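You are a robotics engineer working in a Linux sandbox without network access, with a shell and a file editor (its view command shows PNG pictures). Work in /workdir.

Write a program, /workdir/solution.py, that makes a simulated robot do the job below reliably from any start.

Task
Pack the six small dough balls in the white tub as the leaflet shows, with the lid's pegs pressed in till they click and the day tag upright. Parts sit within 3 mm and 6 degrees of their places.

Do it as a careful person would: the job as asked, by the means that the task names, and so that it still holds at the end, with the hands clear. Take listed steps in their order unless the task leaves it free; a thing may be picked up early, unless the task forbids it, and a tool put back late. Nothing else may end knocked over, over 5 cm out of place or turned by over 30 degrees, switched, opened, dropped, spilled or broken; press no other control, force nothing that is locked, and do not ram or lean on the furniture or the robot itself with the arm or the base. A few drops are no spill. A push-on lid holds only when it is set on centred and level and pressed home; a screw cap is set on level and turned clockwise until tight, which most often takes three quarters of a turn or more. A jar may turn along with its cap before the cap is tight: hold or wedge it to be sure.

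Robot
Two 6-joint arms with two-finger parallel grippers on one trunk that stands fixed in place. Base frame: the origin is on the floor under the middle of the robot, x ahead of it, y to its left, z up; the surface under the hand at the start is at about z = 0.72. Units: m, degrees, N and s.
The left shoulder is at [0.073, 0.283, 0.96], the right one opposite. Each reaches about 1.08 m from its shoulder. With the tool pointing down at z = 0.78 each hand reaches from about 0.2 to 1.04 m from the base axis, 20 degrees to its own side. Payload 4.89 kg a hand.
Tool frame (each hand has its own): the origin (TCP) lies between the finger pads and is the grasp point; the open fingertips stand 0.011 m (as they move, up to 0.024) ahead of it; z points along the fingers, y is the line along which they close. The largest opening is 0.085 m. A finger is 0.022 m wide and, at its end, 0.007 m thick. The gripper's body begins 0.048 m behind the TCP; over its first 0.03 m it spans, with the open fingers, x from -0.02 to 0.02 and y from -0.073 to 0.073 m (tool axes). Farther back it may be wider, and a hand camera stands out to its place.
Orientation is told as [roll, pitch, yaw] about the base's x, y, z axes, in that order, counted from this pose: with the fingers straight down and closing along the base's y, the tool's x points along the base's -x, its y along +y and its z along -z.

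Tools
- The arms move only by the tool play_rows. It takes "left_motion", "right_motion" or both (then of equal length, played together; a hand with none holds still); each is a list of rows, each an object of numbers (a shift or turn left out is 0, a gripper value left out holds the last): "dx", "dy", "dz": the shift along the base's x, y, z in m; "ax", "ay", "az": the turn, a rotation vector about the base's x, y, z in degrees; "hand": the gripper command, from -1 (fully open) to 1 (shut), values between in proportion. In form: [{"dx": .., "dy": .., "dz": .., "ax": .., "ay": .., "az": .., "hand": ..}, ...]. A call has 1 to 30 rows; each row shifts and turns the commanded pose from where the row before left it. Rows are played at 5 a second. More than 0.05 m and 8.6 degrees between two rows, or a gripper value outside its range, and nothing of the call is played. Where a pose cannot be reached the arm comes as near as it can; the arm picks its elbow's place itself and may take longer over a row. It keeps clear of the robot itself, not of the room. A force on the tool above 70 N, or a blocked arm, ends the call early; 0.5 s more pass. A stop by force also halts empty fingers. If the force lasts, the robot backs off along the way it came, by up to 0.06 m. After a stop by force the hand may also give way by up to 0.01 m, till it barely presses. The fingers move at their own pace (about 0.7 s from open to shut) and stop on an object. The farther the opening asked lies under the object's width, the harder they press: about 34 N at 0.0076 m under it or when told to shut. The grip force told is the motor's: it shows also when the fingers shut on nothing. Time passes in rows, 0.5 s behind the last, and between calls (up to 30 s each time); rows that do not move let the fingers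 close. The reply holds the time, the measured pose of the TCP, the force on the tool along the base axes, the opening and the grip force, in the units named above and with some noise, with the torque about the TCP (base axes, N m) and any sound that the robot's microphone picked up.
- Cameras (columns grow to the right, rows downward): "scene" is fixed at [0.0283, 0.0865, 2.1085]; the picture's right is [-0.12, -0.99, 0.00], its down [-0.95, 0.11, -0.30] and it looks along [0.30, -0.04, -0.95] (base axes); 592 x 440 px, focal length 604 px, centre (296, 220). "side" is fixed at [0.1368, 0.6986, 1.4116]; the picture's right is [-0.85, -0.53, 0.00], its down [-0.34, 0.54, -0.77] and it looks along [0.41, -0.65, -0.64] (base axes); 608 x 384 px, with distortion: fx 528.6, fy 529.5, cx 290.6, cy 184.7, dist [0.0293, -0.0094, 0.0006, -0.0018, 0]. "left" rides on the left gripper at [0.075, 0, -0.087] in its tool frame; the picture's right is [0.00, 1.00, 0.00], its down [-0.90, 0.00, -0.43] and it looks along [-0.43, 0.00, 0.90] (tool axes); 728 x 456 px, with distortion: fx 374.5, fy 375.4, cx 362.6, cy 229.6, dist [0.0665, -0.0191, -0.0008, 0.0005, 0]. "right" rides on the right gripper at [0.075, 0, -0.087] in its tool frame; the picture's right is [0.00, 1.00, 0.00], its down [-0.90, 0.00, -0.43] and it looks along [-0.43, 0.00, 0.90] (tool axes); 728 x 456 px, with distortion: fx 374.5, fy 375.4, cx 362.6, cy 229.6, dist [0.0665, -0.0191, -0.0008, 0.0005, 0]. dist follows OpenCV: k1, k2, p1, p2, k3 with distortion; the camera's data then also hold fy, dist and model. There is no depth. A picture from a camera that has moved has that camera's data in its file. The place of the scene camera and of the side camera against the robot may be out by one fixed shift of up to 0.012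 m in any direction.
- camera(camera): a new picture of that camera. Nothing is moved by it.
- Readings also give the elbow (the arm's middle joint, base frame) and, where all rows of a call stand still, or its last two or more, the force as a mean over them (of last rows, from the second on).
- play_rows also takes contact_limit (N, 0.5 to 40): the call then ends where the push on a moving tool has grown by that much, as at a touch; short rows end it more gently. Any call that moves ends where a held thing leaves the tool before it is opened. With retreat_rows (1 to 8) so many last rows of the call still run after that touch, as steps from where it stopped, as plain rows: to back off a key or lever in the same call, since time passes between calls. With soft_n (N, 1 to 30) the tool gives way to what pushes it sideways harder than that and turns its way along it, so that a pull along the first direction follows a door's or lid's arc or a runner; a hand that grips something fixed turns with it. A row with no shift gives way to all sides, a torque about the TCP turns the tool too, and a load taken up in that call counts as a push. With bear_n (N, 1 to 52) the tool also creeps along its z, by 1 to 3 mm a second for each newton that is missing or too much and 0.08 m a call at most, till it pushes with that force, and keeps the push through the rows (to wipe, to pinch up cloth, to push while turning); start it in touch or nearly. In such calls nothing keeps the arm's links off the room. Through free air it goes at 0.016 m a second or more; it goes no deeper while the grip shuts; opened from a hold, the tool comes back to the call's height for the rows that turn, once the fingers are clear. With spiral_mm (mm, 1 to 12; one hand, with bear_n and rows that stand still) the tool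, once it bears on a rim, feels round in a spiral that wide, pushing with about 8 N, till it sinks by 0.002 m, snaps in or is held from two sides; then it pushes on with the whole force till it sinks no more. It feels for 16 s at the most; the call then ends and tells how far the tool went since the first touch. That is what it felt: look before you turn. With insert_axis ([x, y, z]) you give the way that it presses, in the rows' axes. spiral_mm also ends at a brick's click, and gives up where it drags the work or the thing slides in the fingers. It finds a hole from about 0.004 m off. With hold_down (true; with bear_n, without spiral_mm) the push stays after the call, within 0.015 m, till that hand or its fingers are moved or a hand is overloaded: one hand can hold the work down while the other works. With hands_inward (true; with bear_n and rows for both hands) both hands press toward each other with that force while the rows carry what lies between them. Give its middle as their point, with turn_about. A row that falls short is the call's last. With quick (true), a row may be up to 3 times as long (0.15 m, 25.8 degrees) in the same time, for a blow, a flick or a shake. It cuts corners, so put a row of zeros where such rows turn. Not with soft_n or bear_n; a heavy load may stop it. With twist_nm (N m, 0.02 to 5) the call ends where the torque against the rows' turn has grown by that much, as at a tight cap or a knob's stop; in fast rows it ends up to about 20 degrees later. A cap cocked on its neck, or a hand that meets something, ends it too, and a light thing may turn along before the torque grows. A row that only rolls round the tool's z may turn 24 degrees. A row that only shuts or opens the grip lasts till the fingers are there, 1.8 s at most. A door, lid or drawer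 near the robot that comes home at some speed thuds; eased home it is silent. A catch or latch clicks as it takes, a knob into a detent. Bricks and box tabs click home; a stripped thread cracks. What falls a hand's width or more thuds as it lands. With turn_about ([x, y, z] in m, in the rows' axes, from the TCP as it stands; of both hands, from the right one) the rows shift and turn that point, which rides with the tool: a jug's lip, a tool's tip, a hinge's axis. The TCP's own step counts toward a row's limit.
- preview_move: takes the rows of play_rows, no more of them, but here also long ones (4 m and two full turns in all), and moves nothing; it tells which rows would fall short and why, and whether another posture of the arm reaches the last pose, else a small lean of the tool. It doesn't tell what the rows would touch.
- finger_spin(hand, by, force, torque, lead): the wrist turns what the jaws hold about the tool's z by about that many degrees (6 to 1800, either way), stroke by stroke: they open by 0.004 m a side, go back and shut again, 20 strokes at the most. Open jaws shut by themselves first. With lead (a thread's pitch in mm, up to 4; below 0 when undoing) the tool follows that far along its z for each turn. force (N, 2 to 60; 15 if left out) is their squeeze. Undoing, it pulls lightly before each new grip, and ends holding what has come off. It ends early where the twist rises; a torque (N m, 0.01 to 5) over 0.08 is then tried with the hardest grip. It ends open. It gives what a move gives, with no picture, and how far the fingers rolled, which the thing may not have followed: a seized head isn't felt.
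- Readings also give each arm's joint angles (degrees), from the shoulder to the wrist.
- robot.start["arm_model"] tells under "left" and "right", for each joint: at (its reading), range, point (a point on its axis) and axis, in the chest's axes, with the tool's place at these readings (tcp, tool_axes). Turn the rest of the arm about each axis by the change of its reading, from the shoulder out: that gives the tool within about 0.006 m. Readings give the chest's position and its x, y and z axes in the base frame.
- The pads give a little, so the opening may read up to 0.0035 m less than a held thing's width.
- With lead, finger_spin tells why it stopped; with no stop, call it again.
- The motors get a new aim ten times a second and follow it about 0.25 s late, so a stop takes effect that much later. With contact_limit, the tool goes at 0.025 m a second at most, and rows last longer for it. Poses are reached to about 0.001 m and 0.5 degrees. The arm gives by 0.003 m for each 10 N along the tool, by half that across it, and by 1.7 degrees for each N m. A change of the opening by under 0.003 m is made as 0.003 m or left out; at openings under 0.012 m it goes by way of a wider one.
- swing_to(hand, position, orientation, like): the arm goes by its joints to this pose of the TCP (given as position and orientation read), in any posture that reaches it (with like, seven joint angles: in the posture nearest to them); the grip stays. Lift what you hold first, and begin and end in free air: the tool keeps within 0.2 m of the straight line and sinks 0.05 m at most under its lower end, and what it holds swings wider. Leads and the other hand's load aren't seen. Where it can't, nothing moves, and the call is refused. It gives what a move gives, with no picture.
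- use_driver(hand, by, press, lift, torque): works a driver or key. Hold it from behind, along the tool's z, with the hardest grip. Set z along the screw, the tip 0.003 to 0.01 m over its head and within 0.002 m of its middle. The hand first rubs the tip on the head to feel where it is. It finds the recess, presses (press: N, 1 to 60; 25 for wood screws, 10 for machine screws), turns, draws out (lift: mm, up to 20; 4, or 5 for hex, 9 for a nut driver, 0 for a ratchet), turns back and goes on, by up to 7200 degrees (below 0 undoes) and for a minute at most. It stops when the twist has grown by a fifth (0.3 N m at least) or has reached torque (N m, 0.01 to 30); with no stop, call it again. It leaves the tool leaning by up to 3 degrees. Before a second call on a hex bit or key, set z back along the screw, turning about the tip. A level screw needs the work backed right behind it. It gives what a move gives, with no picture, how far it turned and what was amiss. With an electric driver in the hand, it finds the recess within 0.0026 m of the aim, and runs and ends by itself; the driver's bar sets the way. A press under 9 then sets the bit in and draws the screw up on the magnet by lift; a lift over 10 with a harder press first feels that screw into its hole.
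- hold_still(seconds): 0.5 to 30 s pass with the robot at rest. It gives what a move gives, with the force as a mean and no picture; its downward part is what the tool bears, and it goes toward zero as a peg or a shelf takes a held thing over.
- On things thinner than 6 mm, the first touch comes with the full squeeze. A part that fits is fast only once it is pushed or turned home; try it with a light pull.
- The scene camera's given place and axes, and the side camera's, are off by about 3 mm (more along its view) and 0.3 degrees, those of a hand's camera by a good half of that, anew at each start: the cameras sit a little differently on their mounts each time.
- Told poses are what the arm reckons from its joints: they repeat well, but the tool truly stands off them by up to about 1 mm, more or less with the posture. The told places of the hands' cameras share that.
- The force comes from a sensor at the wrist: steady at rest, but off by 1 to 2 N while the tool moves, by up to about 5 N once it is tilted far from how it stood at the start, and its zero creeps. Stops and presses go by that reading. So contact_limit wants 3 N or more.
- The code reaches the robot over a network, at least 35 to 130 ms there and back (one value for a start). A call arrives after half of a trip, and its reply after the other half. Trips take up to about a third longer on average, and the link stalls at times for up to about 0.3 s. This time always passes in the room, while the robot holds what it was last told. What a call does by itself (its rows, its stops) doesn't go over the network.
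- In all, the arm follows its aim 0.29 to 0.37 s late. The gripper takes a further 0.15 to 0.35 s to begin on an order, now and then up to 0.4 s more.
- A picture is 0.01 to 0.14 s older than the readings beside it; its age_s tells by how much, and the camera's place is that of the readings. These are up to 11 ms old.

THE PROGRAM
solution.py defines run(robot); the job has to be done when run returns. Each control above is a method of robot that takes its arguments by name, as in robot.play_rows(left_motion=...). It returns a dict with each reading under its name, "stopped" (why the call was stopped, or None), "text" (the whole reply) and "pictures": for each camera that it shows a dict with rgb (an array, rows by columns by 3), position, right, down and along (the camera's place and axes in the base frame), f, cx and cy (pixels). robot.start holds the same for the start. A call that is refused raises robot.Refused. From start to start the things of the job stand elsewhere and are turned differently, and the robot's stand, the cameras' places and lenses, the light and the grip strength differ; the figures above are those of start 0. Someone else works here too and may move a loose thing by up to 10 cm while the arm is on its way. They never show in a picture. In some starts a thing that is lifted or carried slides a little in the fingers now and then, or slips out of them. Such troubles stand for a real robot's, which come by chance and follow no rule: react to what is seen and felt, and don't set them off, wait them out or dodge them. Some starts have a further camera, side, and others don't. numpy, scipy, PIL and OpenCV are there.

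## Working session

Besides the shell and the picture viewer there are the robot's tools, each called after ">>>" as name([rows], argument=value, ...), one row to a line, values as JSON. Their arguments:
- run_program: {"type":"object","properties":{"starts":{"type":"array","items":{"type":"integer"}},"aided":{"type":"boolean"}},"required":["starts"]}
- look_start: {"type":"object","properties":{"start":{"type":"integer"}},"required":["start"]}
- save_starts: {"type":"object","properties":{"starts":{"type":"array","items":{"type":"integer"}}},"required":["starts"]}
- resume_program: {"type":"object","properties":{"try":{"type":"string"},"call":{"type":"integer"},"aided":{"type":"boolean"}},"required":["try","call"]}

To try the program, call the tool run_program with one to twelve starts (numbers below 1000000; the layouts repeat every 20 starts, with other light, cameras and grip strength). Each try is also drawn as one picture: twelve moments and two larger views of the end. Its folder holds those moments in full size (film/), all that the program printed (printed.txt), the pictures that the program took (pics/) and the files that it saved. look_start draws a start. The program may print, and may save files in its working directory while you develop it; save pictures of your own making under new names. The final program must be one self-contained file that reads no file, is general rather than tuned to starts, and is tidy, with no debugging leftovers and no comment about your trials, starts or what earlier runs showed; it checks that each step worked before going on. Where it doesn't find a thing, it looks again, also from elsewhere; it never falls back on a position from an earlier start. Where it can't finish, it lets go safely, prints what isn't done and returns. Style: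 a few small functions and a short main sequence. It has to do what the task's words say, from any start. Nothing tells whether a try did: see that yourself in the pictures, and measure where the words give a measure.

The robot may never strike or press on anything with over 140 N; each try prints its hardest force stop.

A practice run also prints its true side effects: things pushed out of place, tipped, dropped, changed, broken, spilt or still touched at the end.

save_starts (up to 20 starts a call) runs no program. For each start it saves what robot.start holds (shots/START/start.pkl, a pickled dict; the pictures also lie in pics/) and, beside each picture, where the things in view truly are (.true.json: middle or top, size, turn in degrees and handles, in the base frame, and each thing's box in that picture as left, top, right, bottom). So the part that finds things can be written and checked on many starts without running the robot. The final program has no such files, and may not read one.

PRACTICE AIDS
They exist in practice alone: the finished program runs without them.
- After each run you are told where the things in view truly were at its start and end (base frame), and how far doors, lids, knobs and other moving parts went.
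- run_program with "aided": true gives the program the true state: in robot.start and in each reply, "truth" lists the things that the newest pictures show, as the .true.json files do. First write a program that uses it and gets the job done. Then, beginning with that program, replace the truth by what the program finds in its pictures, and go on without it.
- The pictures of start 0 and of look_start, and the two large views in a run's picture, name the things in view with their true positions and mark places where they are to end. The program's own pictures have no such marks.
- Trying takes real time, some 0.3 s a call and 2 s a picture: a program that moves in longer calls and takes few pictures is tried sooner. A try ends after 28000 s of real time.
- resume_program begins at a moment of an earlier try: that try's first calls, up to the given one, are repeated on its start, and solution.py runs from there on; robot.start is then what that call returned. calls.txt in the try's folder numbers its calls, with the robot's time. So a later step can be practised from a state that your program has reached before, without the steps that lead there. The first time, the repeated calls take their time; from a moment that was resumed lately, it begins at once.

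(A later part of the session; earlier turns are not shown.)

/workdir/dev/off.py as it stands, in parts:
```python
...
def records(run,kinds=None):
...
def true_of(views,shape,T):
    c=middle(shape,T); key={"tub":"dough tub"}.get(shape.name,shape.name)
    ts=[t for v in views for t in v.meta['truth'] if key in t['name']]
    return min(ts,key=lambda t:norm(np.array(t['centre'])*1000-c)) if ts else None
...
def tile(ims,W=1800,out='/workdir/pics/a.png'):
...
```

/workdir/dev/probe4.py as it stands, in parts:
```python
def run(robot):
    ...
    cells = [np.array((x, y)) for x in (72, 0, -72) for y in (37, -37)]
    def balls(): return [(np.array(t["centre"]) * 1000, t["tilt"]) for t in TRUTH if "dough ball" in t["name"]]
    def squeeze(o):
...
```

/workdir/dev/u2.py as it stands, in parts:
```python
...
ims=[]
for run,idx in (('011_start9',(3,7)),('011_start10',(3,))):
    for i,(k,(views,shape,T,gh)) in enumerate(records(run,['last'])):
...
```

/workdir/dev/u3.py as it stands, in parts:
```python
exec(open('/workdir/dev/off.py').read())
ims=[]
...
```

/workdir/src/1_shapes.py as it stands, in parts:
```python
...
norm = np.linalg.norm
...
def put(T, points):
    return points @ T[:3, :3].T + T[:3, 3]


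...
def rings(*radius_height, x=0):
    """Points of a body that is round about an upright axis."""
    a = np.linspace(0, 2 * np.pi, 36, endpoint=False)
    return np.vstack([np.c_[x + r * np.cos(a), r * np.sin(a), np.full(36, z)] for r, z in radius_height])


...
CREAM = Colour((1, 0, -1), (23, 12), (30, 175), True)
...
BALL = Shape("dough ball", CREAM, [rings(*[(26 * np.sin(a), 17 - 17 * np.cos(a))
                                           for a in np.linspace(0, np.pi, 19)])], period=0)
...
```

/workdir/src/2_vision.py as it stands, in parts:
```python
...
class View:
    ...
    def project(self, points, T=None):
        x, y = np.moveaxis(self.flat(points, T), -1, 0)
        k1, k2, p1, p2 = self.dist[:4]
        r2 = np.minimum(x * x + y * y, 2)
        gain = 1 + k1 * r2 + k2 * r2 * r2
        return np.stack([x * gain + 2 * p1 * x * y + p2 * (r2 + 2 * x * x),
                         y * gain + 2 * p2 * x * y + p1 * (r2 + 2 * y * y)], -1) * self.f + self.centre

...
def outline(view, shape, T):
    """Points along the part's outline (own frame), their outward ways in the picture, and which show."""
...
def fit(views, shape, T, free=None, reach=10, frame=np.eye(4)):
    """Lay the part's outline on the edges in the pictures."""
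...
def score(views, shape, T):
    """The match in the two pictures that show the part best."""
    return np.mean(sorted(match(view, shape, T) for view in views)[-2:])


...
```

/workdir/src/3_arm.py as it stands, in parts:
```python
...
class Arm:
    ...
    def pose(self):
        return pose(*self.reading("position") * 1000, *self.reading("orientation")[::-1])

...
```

View /workdir/pics/a.png

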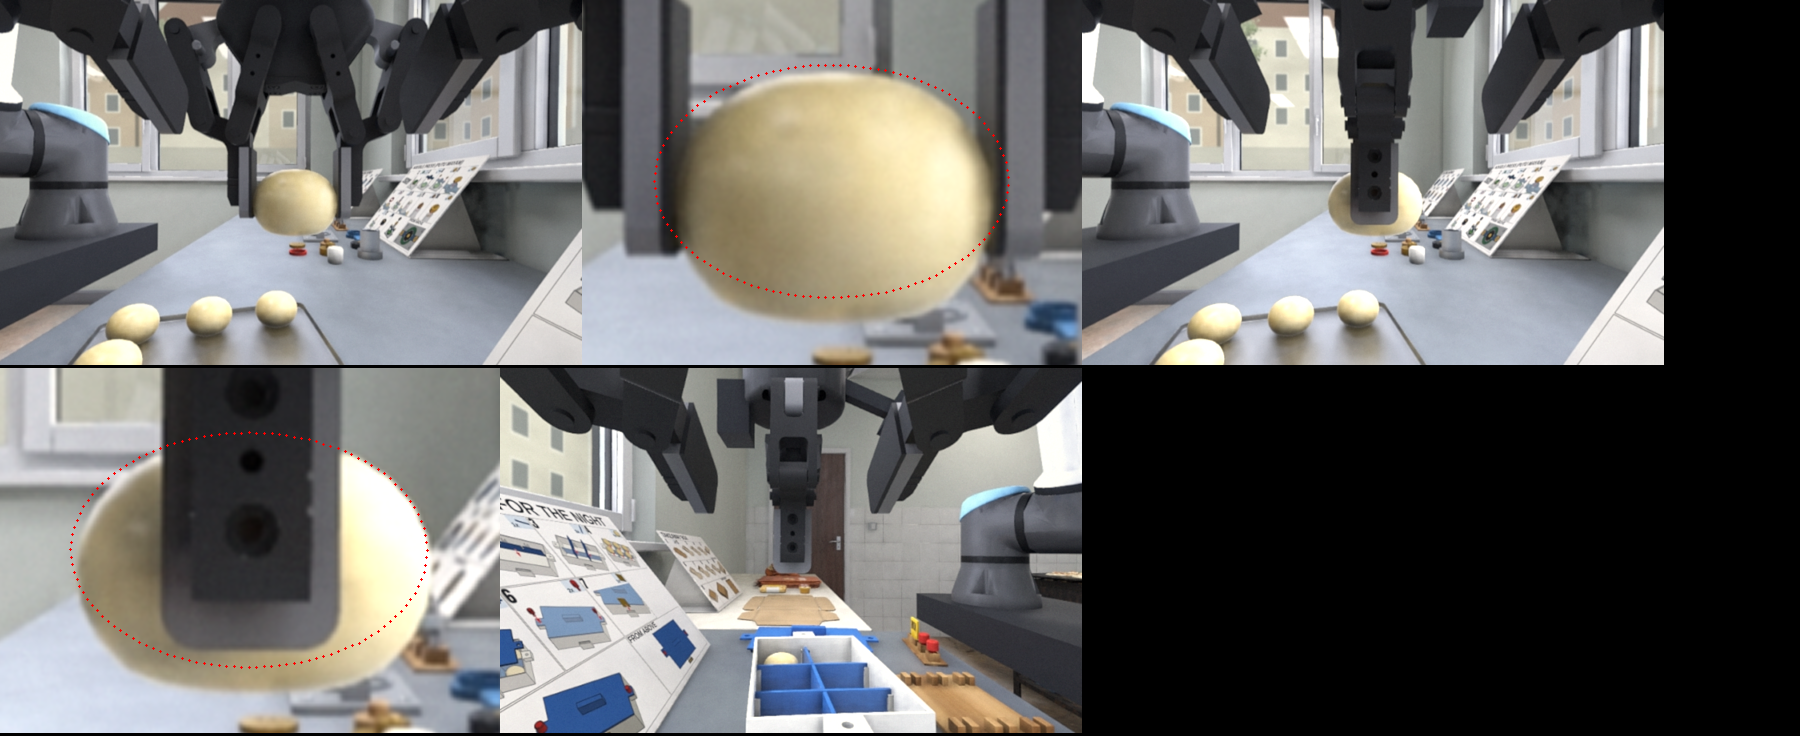

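```bash
cd /workdir; cat > dev/u4.py <<'EOF'
exec(open('/workdir/dev/off.py').read())
ims=[]
for run in ('011_start9','011_start10','011_start2'):
    n=0
    for i,(k,(views,shape,T)) in enumerate(records(run,['inspect'])):
        if shape.name!='dough ball' or T[1,3]>60: continue
        t=true_of(views,shape,T)
        if t['tilt']>5 or abs(T[2,3]-724)>.1: continue
        n+=1
        if n>2: continue
        P=pose(*np.array(t['centre'][:2])*1000,724)
        for v in views:
            pts,ways,sh=outline(v,shape,P); px=v.project(put(P,pts)); st=np.arange(-12,12.1,.5)
            L=px[:,None]+st[:,None]*ways[:,None]
            rgb=np.stack([map_coordinates(cv2.GaussianBlur(v.rgb[...,c].astype(np.float32),(0,0),.7),[L[...,1],L[...,0]],order=1,mode='nearest') for c in range(3)],-1)
            d=rgb[:,:-4]-rgb[:,4:]; V=rgb[:,2:-2].max(-1)*.1+2
            a=(d@np.array([1,0,-1.]))/V; b=norm(d,axis=-1)/1.7/V
            sharp=d[:,4:-4]-(d[:,:-8]+d[:,8:])/2; c=np.pad(norm(sharp,axis=-1)/1.7/V[:,4:-4],((0,0),(4,4)))
            g=lambda x:np.repeat(np.clip(x*160,0,255)[...,None],3,-1)
            row=np.vstack([x.transpose(1,0,2) for x in (np.clip(rgb[...,::-1]*1.4,0,255),g(a),g(b),g(c))]).astype(np.uint8)
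            row=cv2.resize(row,(440,370)); ims.append(np.pad(row,((0,0),(0,6),(0,0))))
tile(ims[:12])
EOF
python dev/u4.py
```

```text
(no output)
```

View /workdir/pics/a.png

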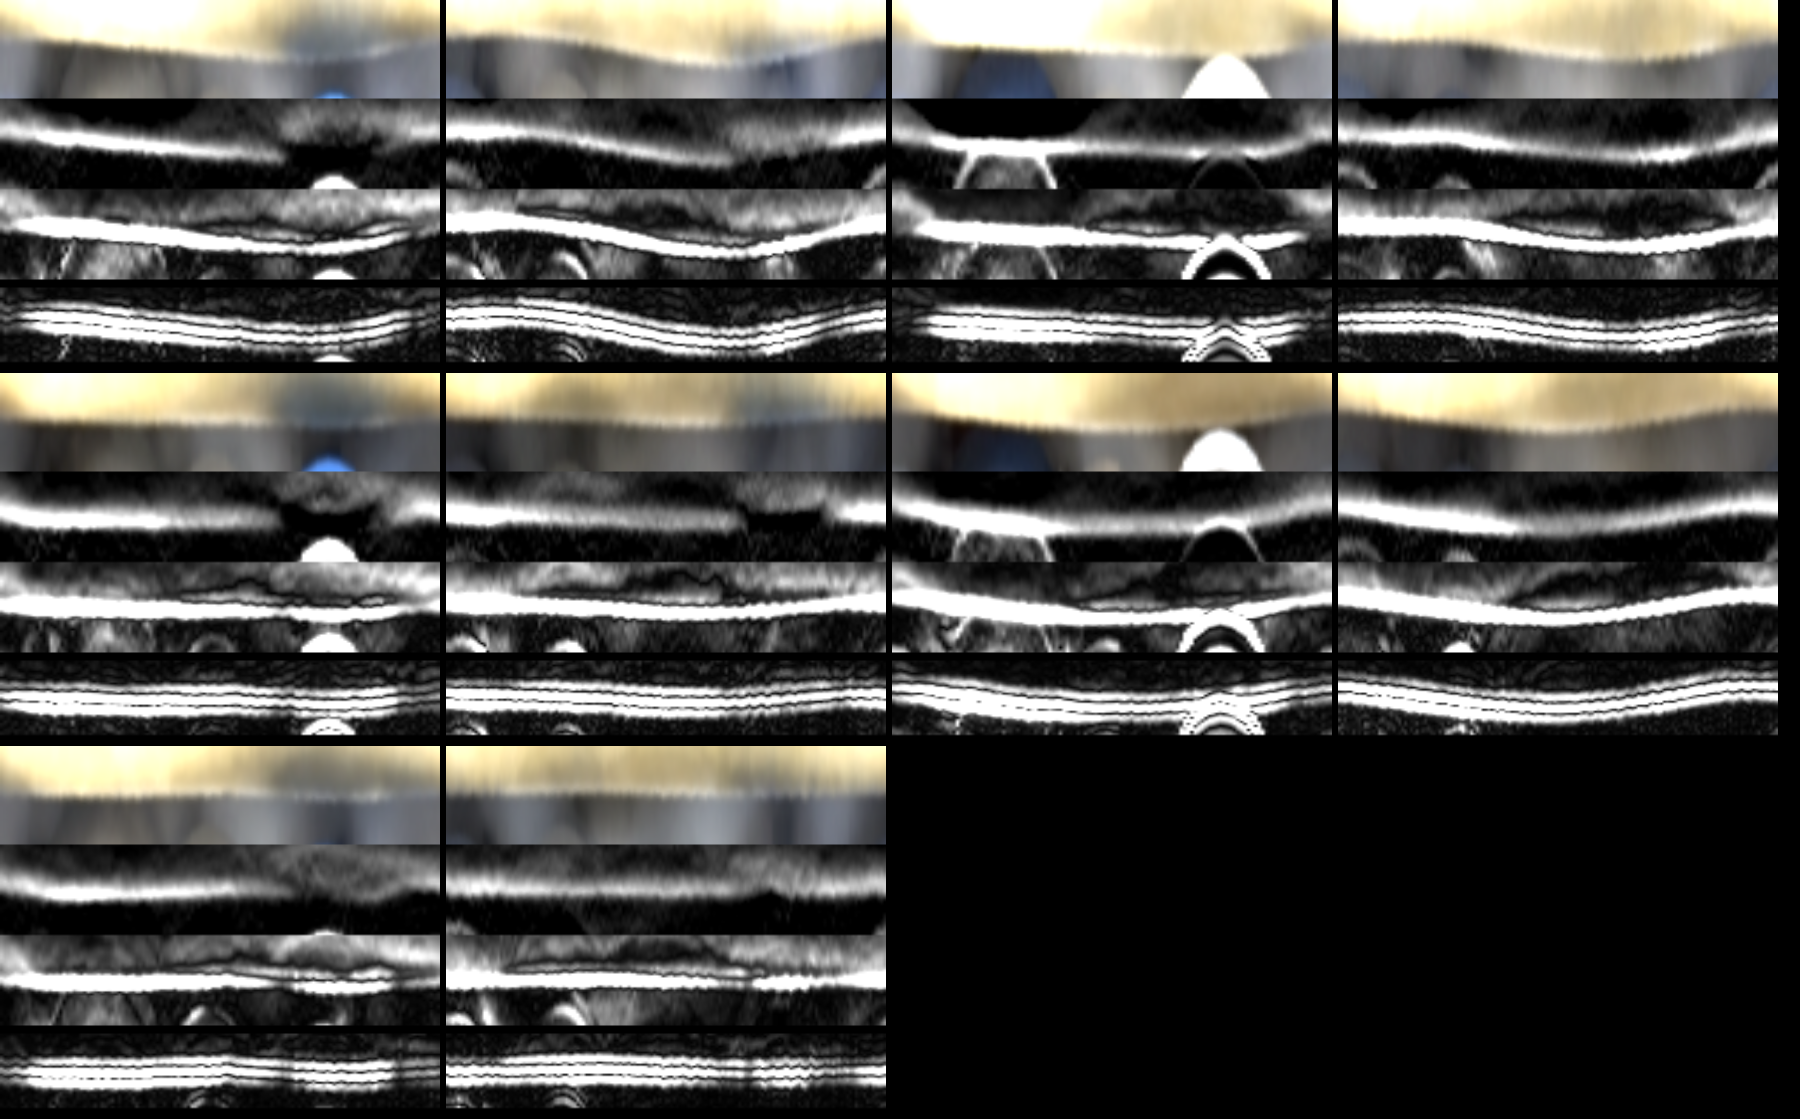

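```bash
cd /workdir; cat > dev/u5.py <<'EOF'
exec(open('/workdir/dev/off.py').read())
data=[]
for run in ('011_start9','011_start10','011_start2'):
    for k,a in records(run,['inspect','last']):
        views,shape,T=a[:3]
        if shape.name!='dough ball': continue
        t=true_of(views,shape,T)
        if t['tilt']>5: continue
        data.append((k if k=='last' else 'cell' if T[1,3]<60 else 'tray',views,T,np.array(t['centre'])*1000))
print(len(data))
rnd=np.random.default_rng(0)
prof=[(10,0),(19,3.3),(22,6),(24.3,9.3),(25.6,12.7),(26,16),(25.6,19.5),(24.3,23),(22,26),(17,30),(10,32.8),(0,34)]
for name,solids in (('ell',BALL.solids),('bun',[rings(*prof)])):
  for w in ((1,0,-1),(1,0,-.6),(1,0,-.3),(1,0,0),(.6,.6,-.5)):
    B=BALL._replace(colour=CREAM._replace(weights=w),solids=solids)
    out={}
    for k,views,T,c in data:
        T0=pose(*c[:2]+(4,-3),724)
        P=fit(views,B,T0,reach=12); F=fit(views,B,P,(X,Y,Z),6) if len(views)>1 else P
        out.setdefault(k,[]).append([*(c[:2]-P[:2,3]),F[2,3]-724,score(views,B,P)])
    print(name,w,*[f"| {k} xy {np.sqrt((np.array(o)[:,:2]**2).sum(1).mean()):.2f} max {norm(np.array(o)[:,:2],axis=1).max():.1f} z {np.mean(o,0)[2]:.1f}±{np.std(o,0)[2]:.1f} m {np.mean(o,0)[3]:.2f} min {np.min(o,0)[3]:.2f}" for k,o in out.items()])
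EOF
python dev/u5.py
```

```text
33
ell (1, 0, -1) | tray xy 0.72 max 1.1 z -0.3±0.5 m 0.86 min 0.63 | last xy 0.63 max 0.9 z 0.0±0.0 m 0.64 min 0.31 | cell xy 1.35 max 2.1 z -1.2±0.6 m 0.43 min 0.26
ell (1, 0, -0.6) | tray xy 0.80 max 1.3 z -0.3±0.3 m 0.88 min 0.61 | last xy 0.75 max 1.1 z 0.0±0.0 m 0.66 min 0.32 | cell xy 1.24 max 2.0 z -0.7±0.7 m 0.57 min 0.33
ell (1, 0, -0.3) | tray xy 0.81 max 1.4 z -0.3±0.2 m 0.89 min 0.61 | last xy 0.82 max 1.3 z 0.0±0.0 m 0.68 min 0.31 | cell xy 1.07 max 1.7 z -0.6±0.8 m 0.60 min 0.34
ell (1, 0, 0) | tray xy 0.82 max 1.4 z -0.3±0.2 m 0.89 min 0.63 | last xy 0.88 max 1.3 z 0.0±0.0 m 0.69 min 0.31 | cell xy 1.04 max 1.7 z -0.5±0.8 m 0.63 min 0.35
ell (0.6, 0.6, -0.5) | tray xy 0.81 max 1.4 z -0.3±0.2 m 0.88 min 0.61 | last xy 0.82 max 1.2 z 0.0±0.0 m 0.68 min 0.32 | cell xy 1.08 max 1.7 z -0.6±0.8 m 0.60 min 0.33
bun (1, 0, -1) | tray xy 0.77 max 1.1 z 0.1±0.4 m 0.88 min 0.62 | last xy 0.66 max 1.0 z 0.0±0.0 m 0.65 min 0.32 | cell xy 1.32 max 2.0 z -0.7±0.6 m 0.46 min 0.28
bun (1, 0, -0.6) | tray xy 0.79 max 1.3 z 0.0±0.3 m 0.90 min 0.62 | last xy 0.70 max 1.0 z 0.0±0.0 m 0.68 min 0.32 | cell xy 1.19 max 1.8 z -0.2±0.5 m 0.58 min 0.34
bun (1, 0, -0.3) | tray xy 0.81 max 1.3 z 0.1±0.3 m 0.91 min 0.66 | last xy 0.73 max 1.1 z 0.0±0.0 m 0.68 min 0.32 | cell xy 1.05 max 1.7 z -0.1±0.6 m 0.62 min 0.36
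bun (1, 0, 0) | tray xy 0.82 max 1.4 z 0.1±0.3 m 0.91 min 0.65 | last xy 0.73 max 1.2 z 0.0±0.0 m 0.68 min 0.32 | cell xy 1.04 max 1.7 z -0.0±0.6 m 0.64 min 0.37
bun (0.6, 0.6, -0.5) | tray xy 0.81 max 1.3 z 0.0±0.3 m 0.90 min 0.65 | last xy 0.74 max 1.1 z 0.0±0.0 m 0.68 min 0.30 | cell xy 1.06 max 1.7 z -0.1±0.6 m 0.62 min 0.37
```

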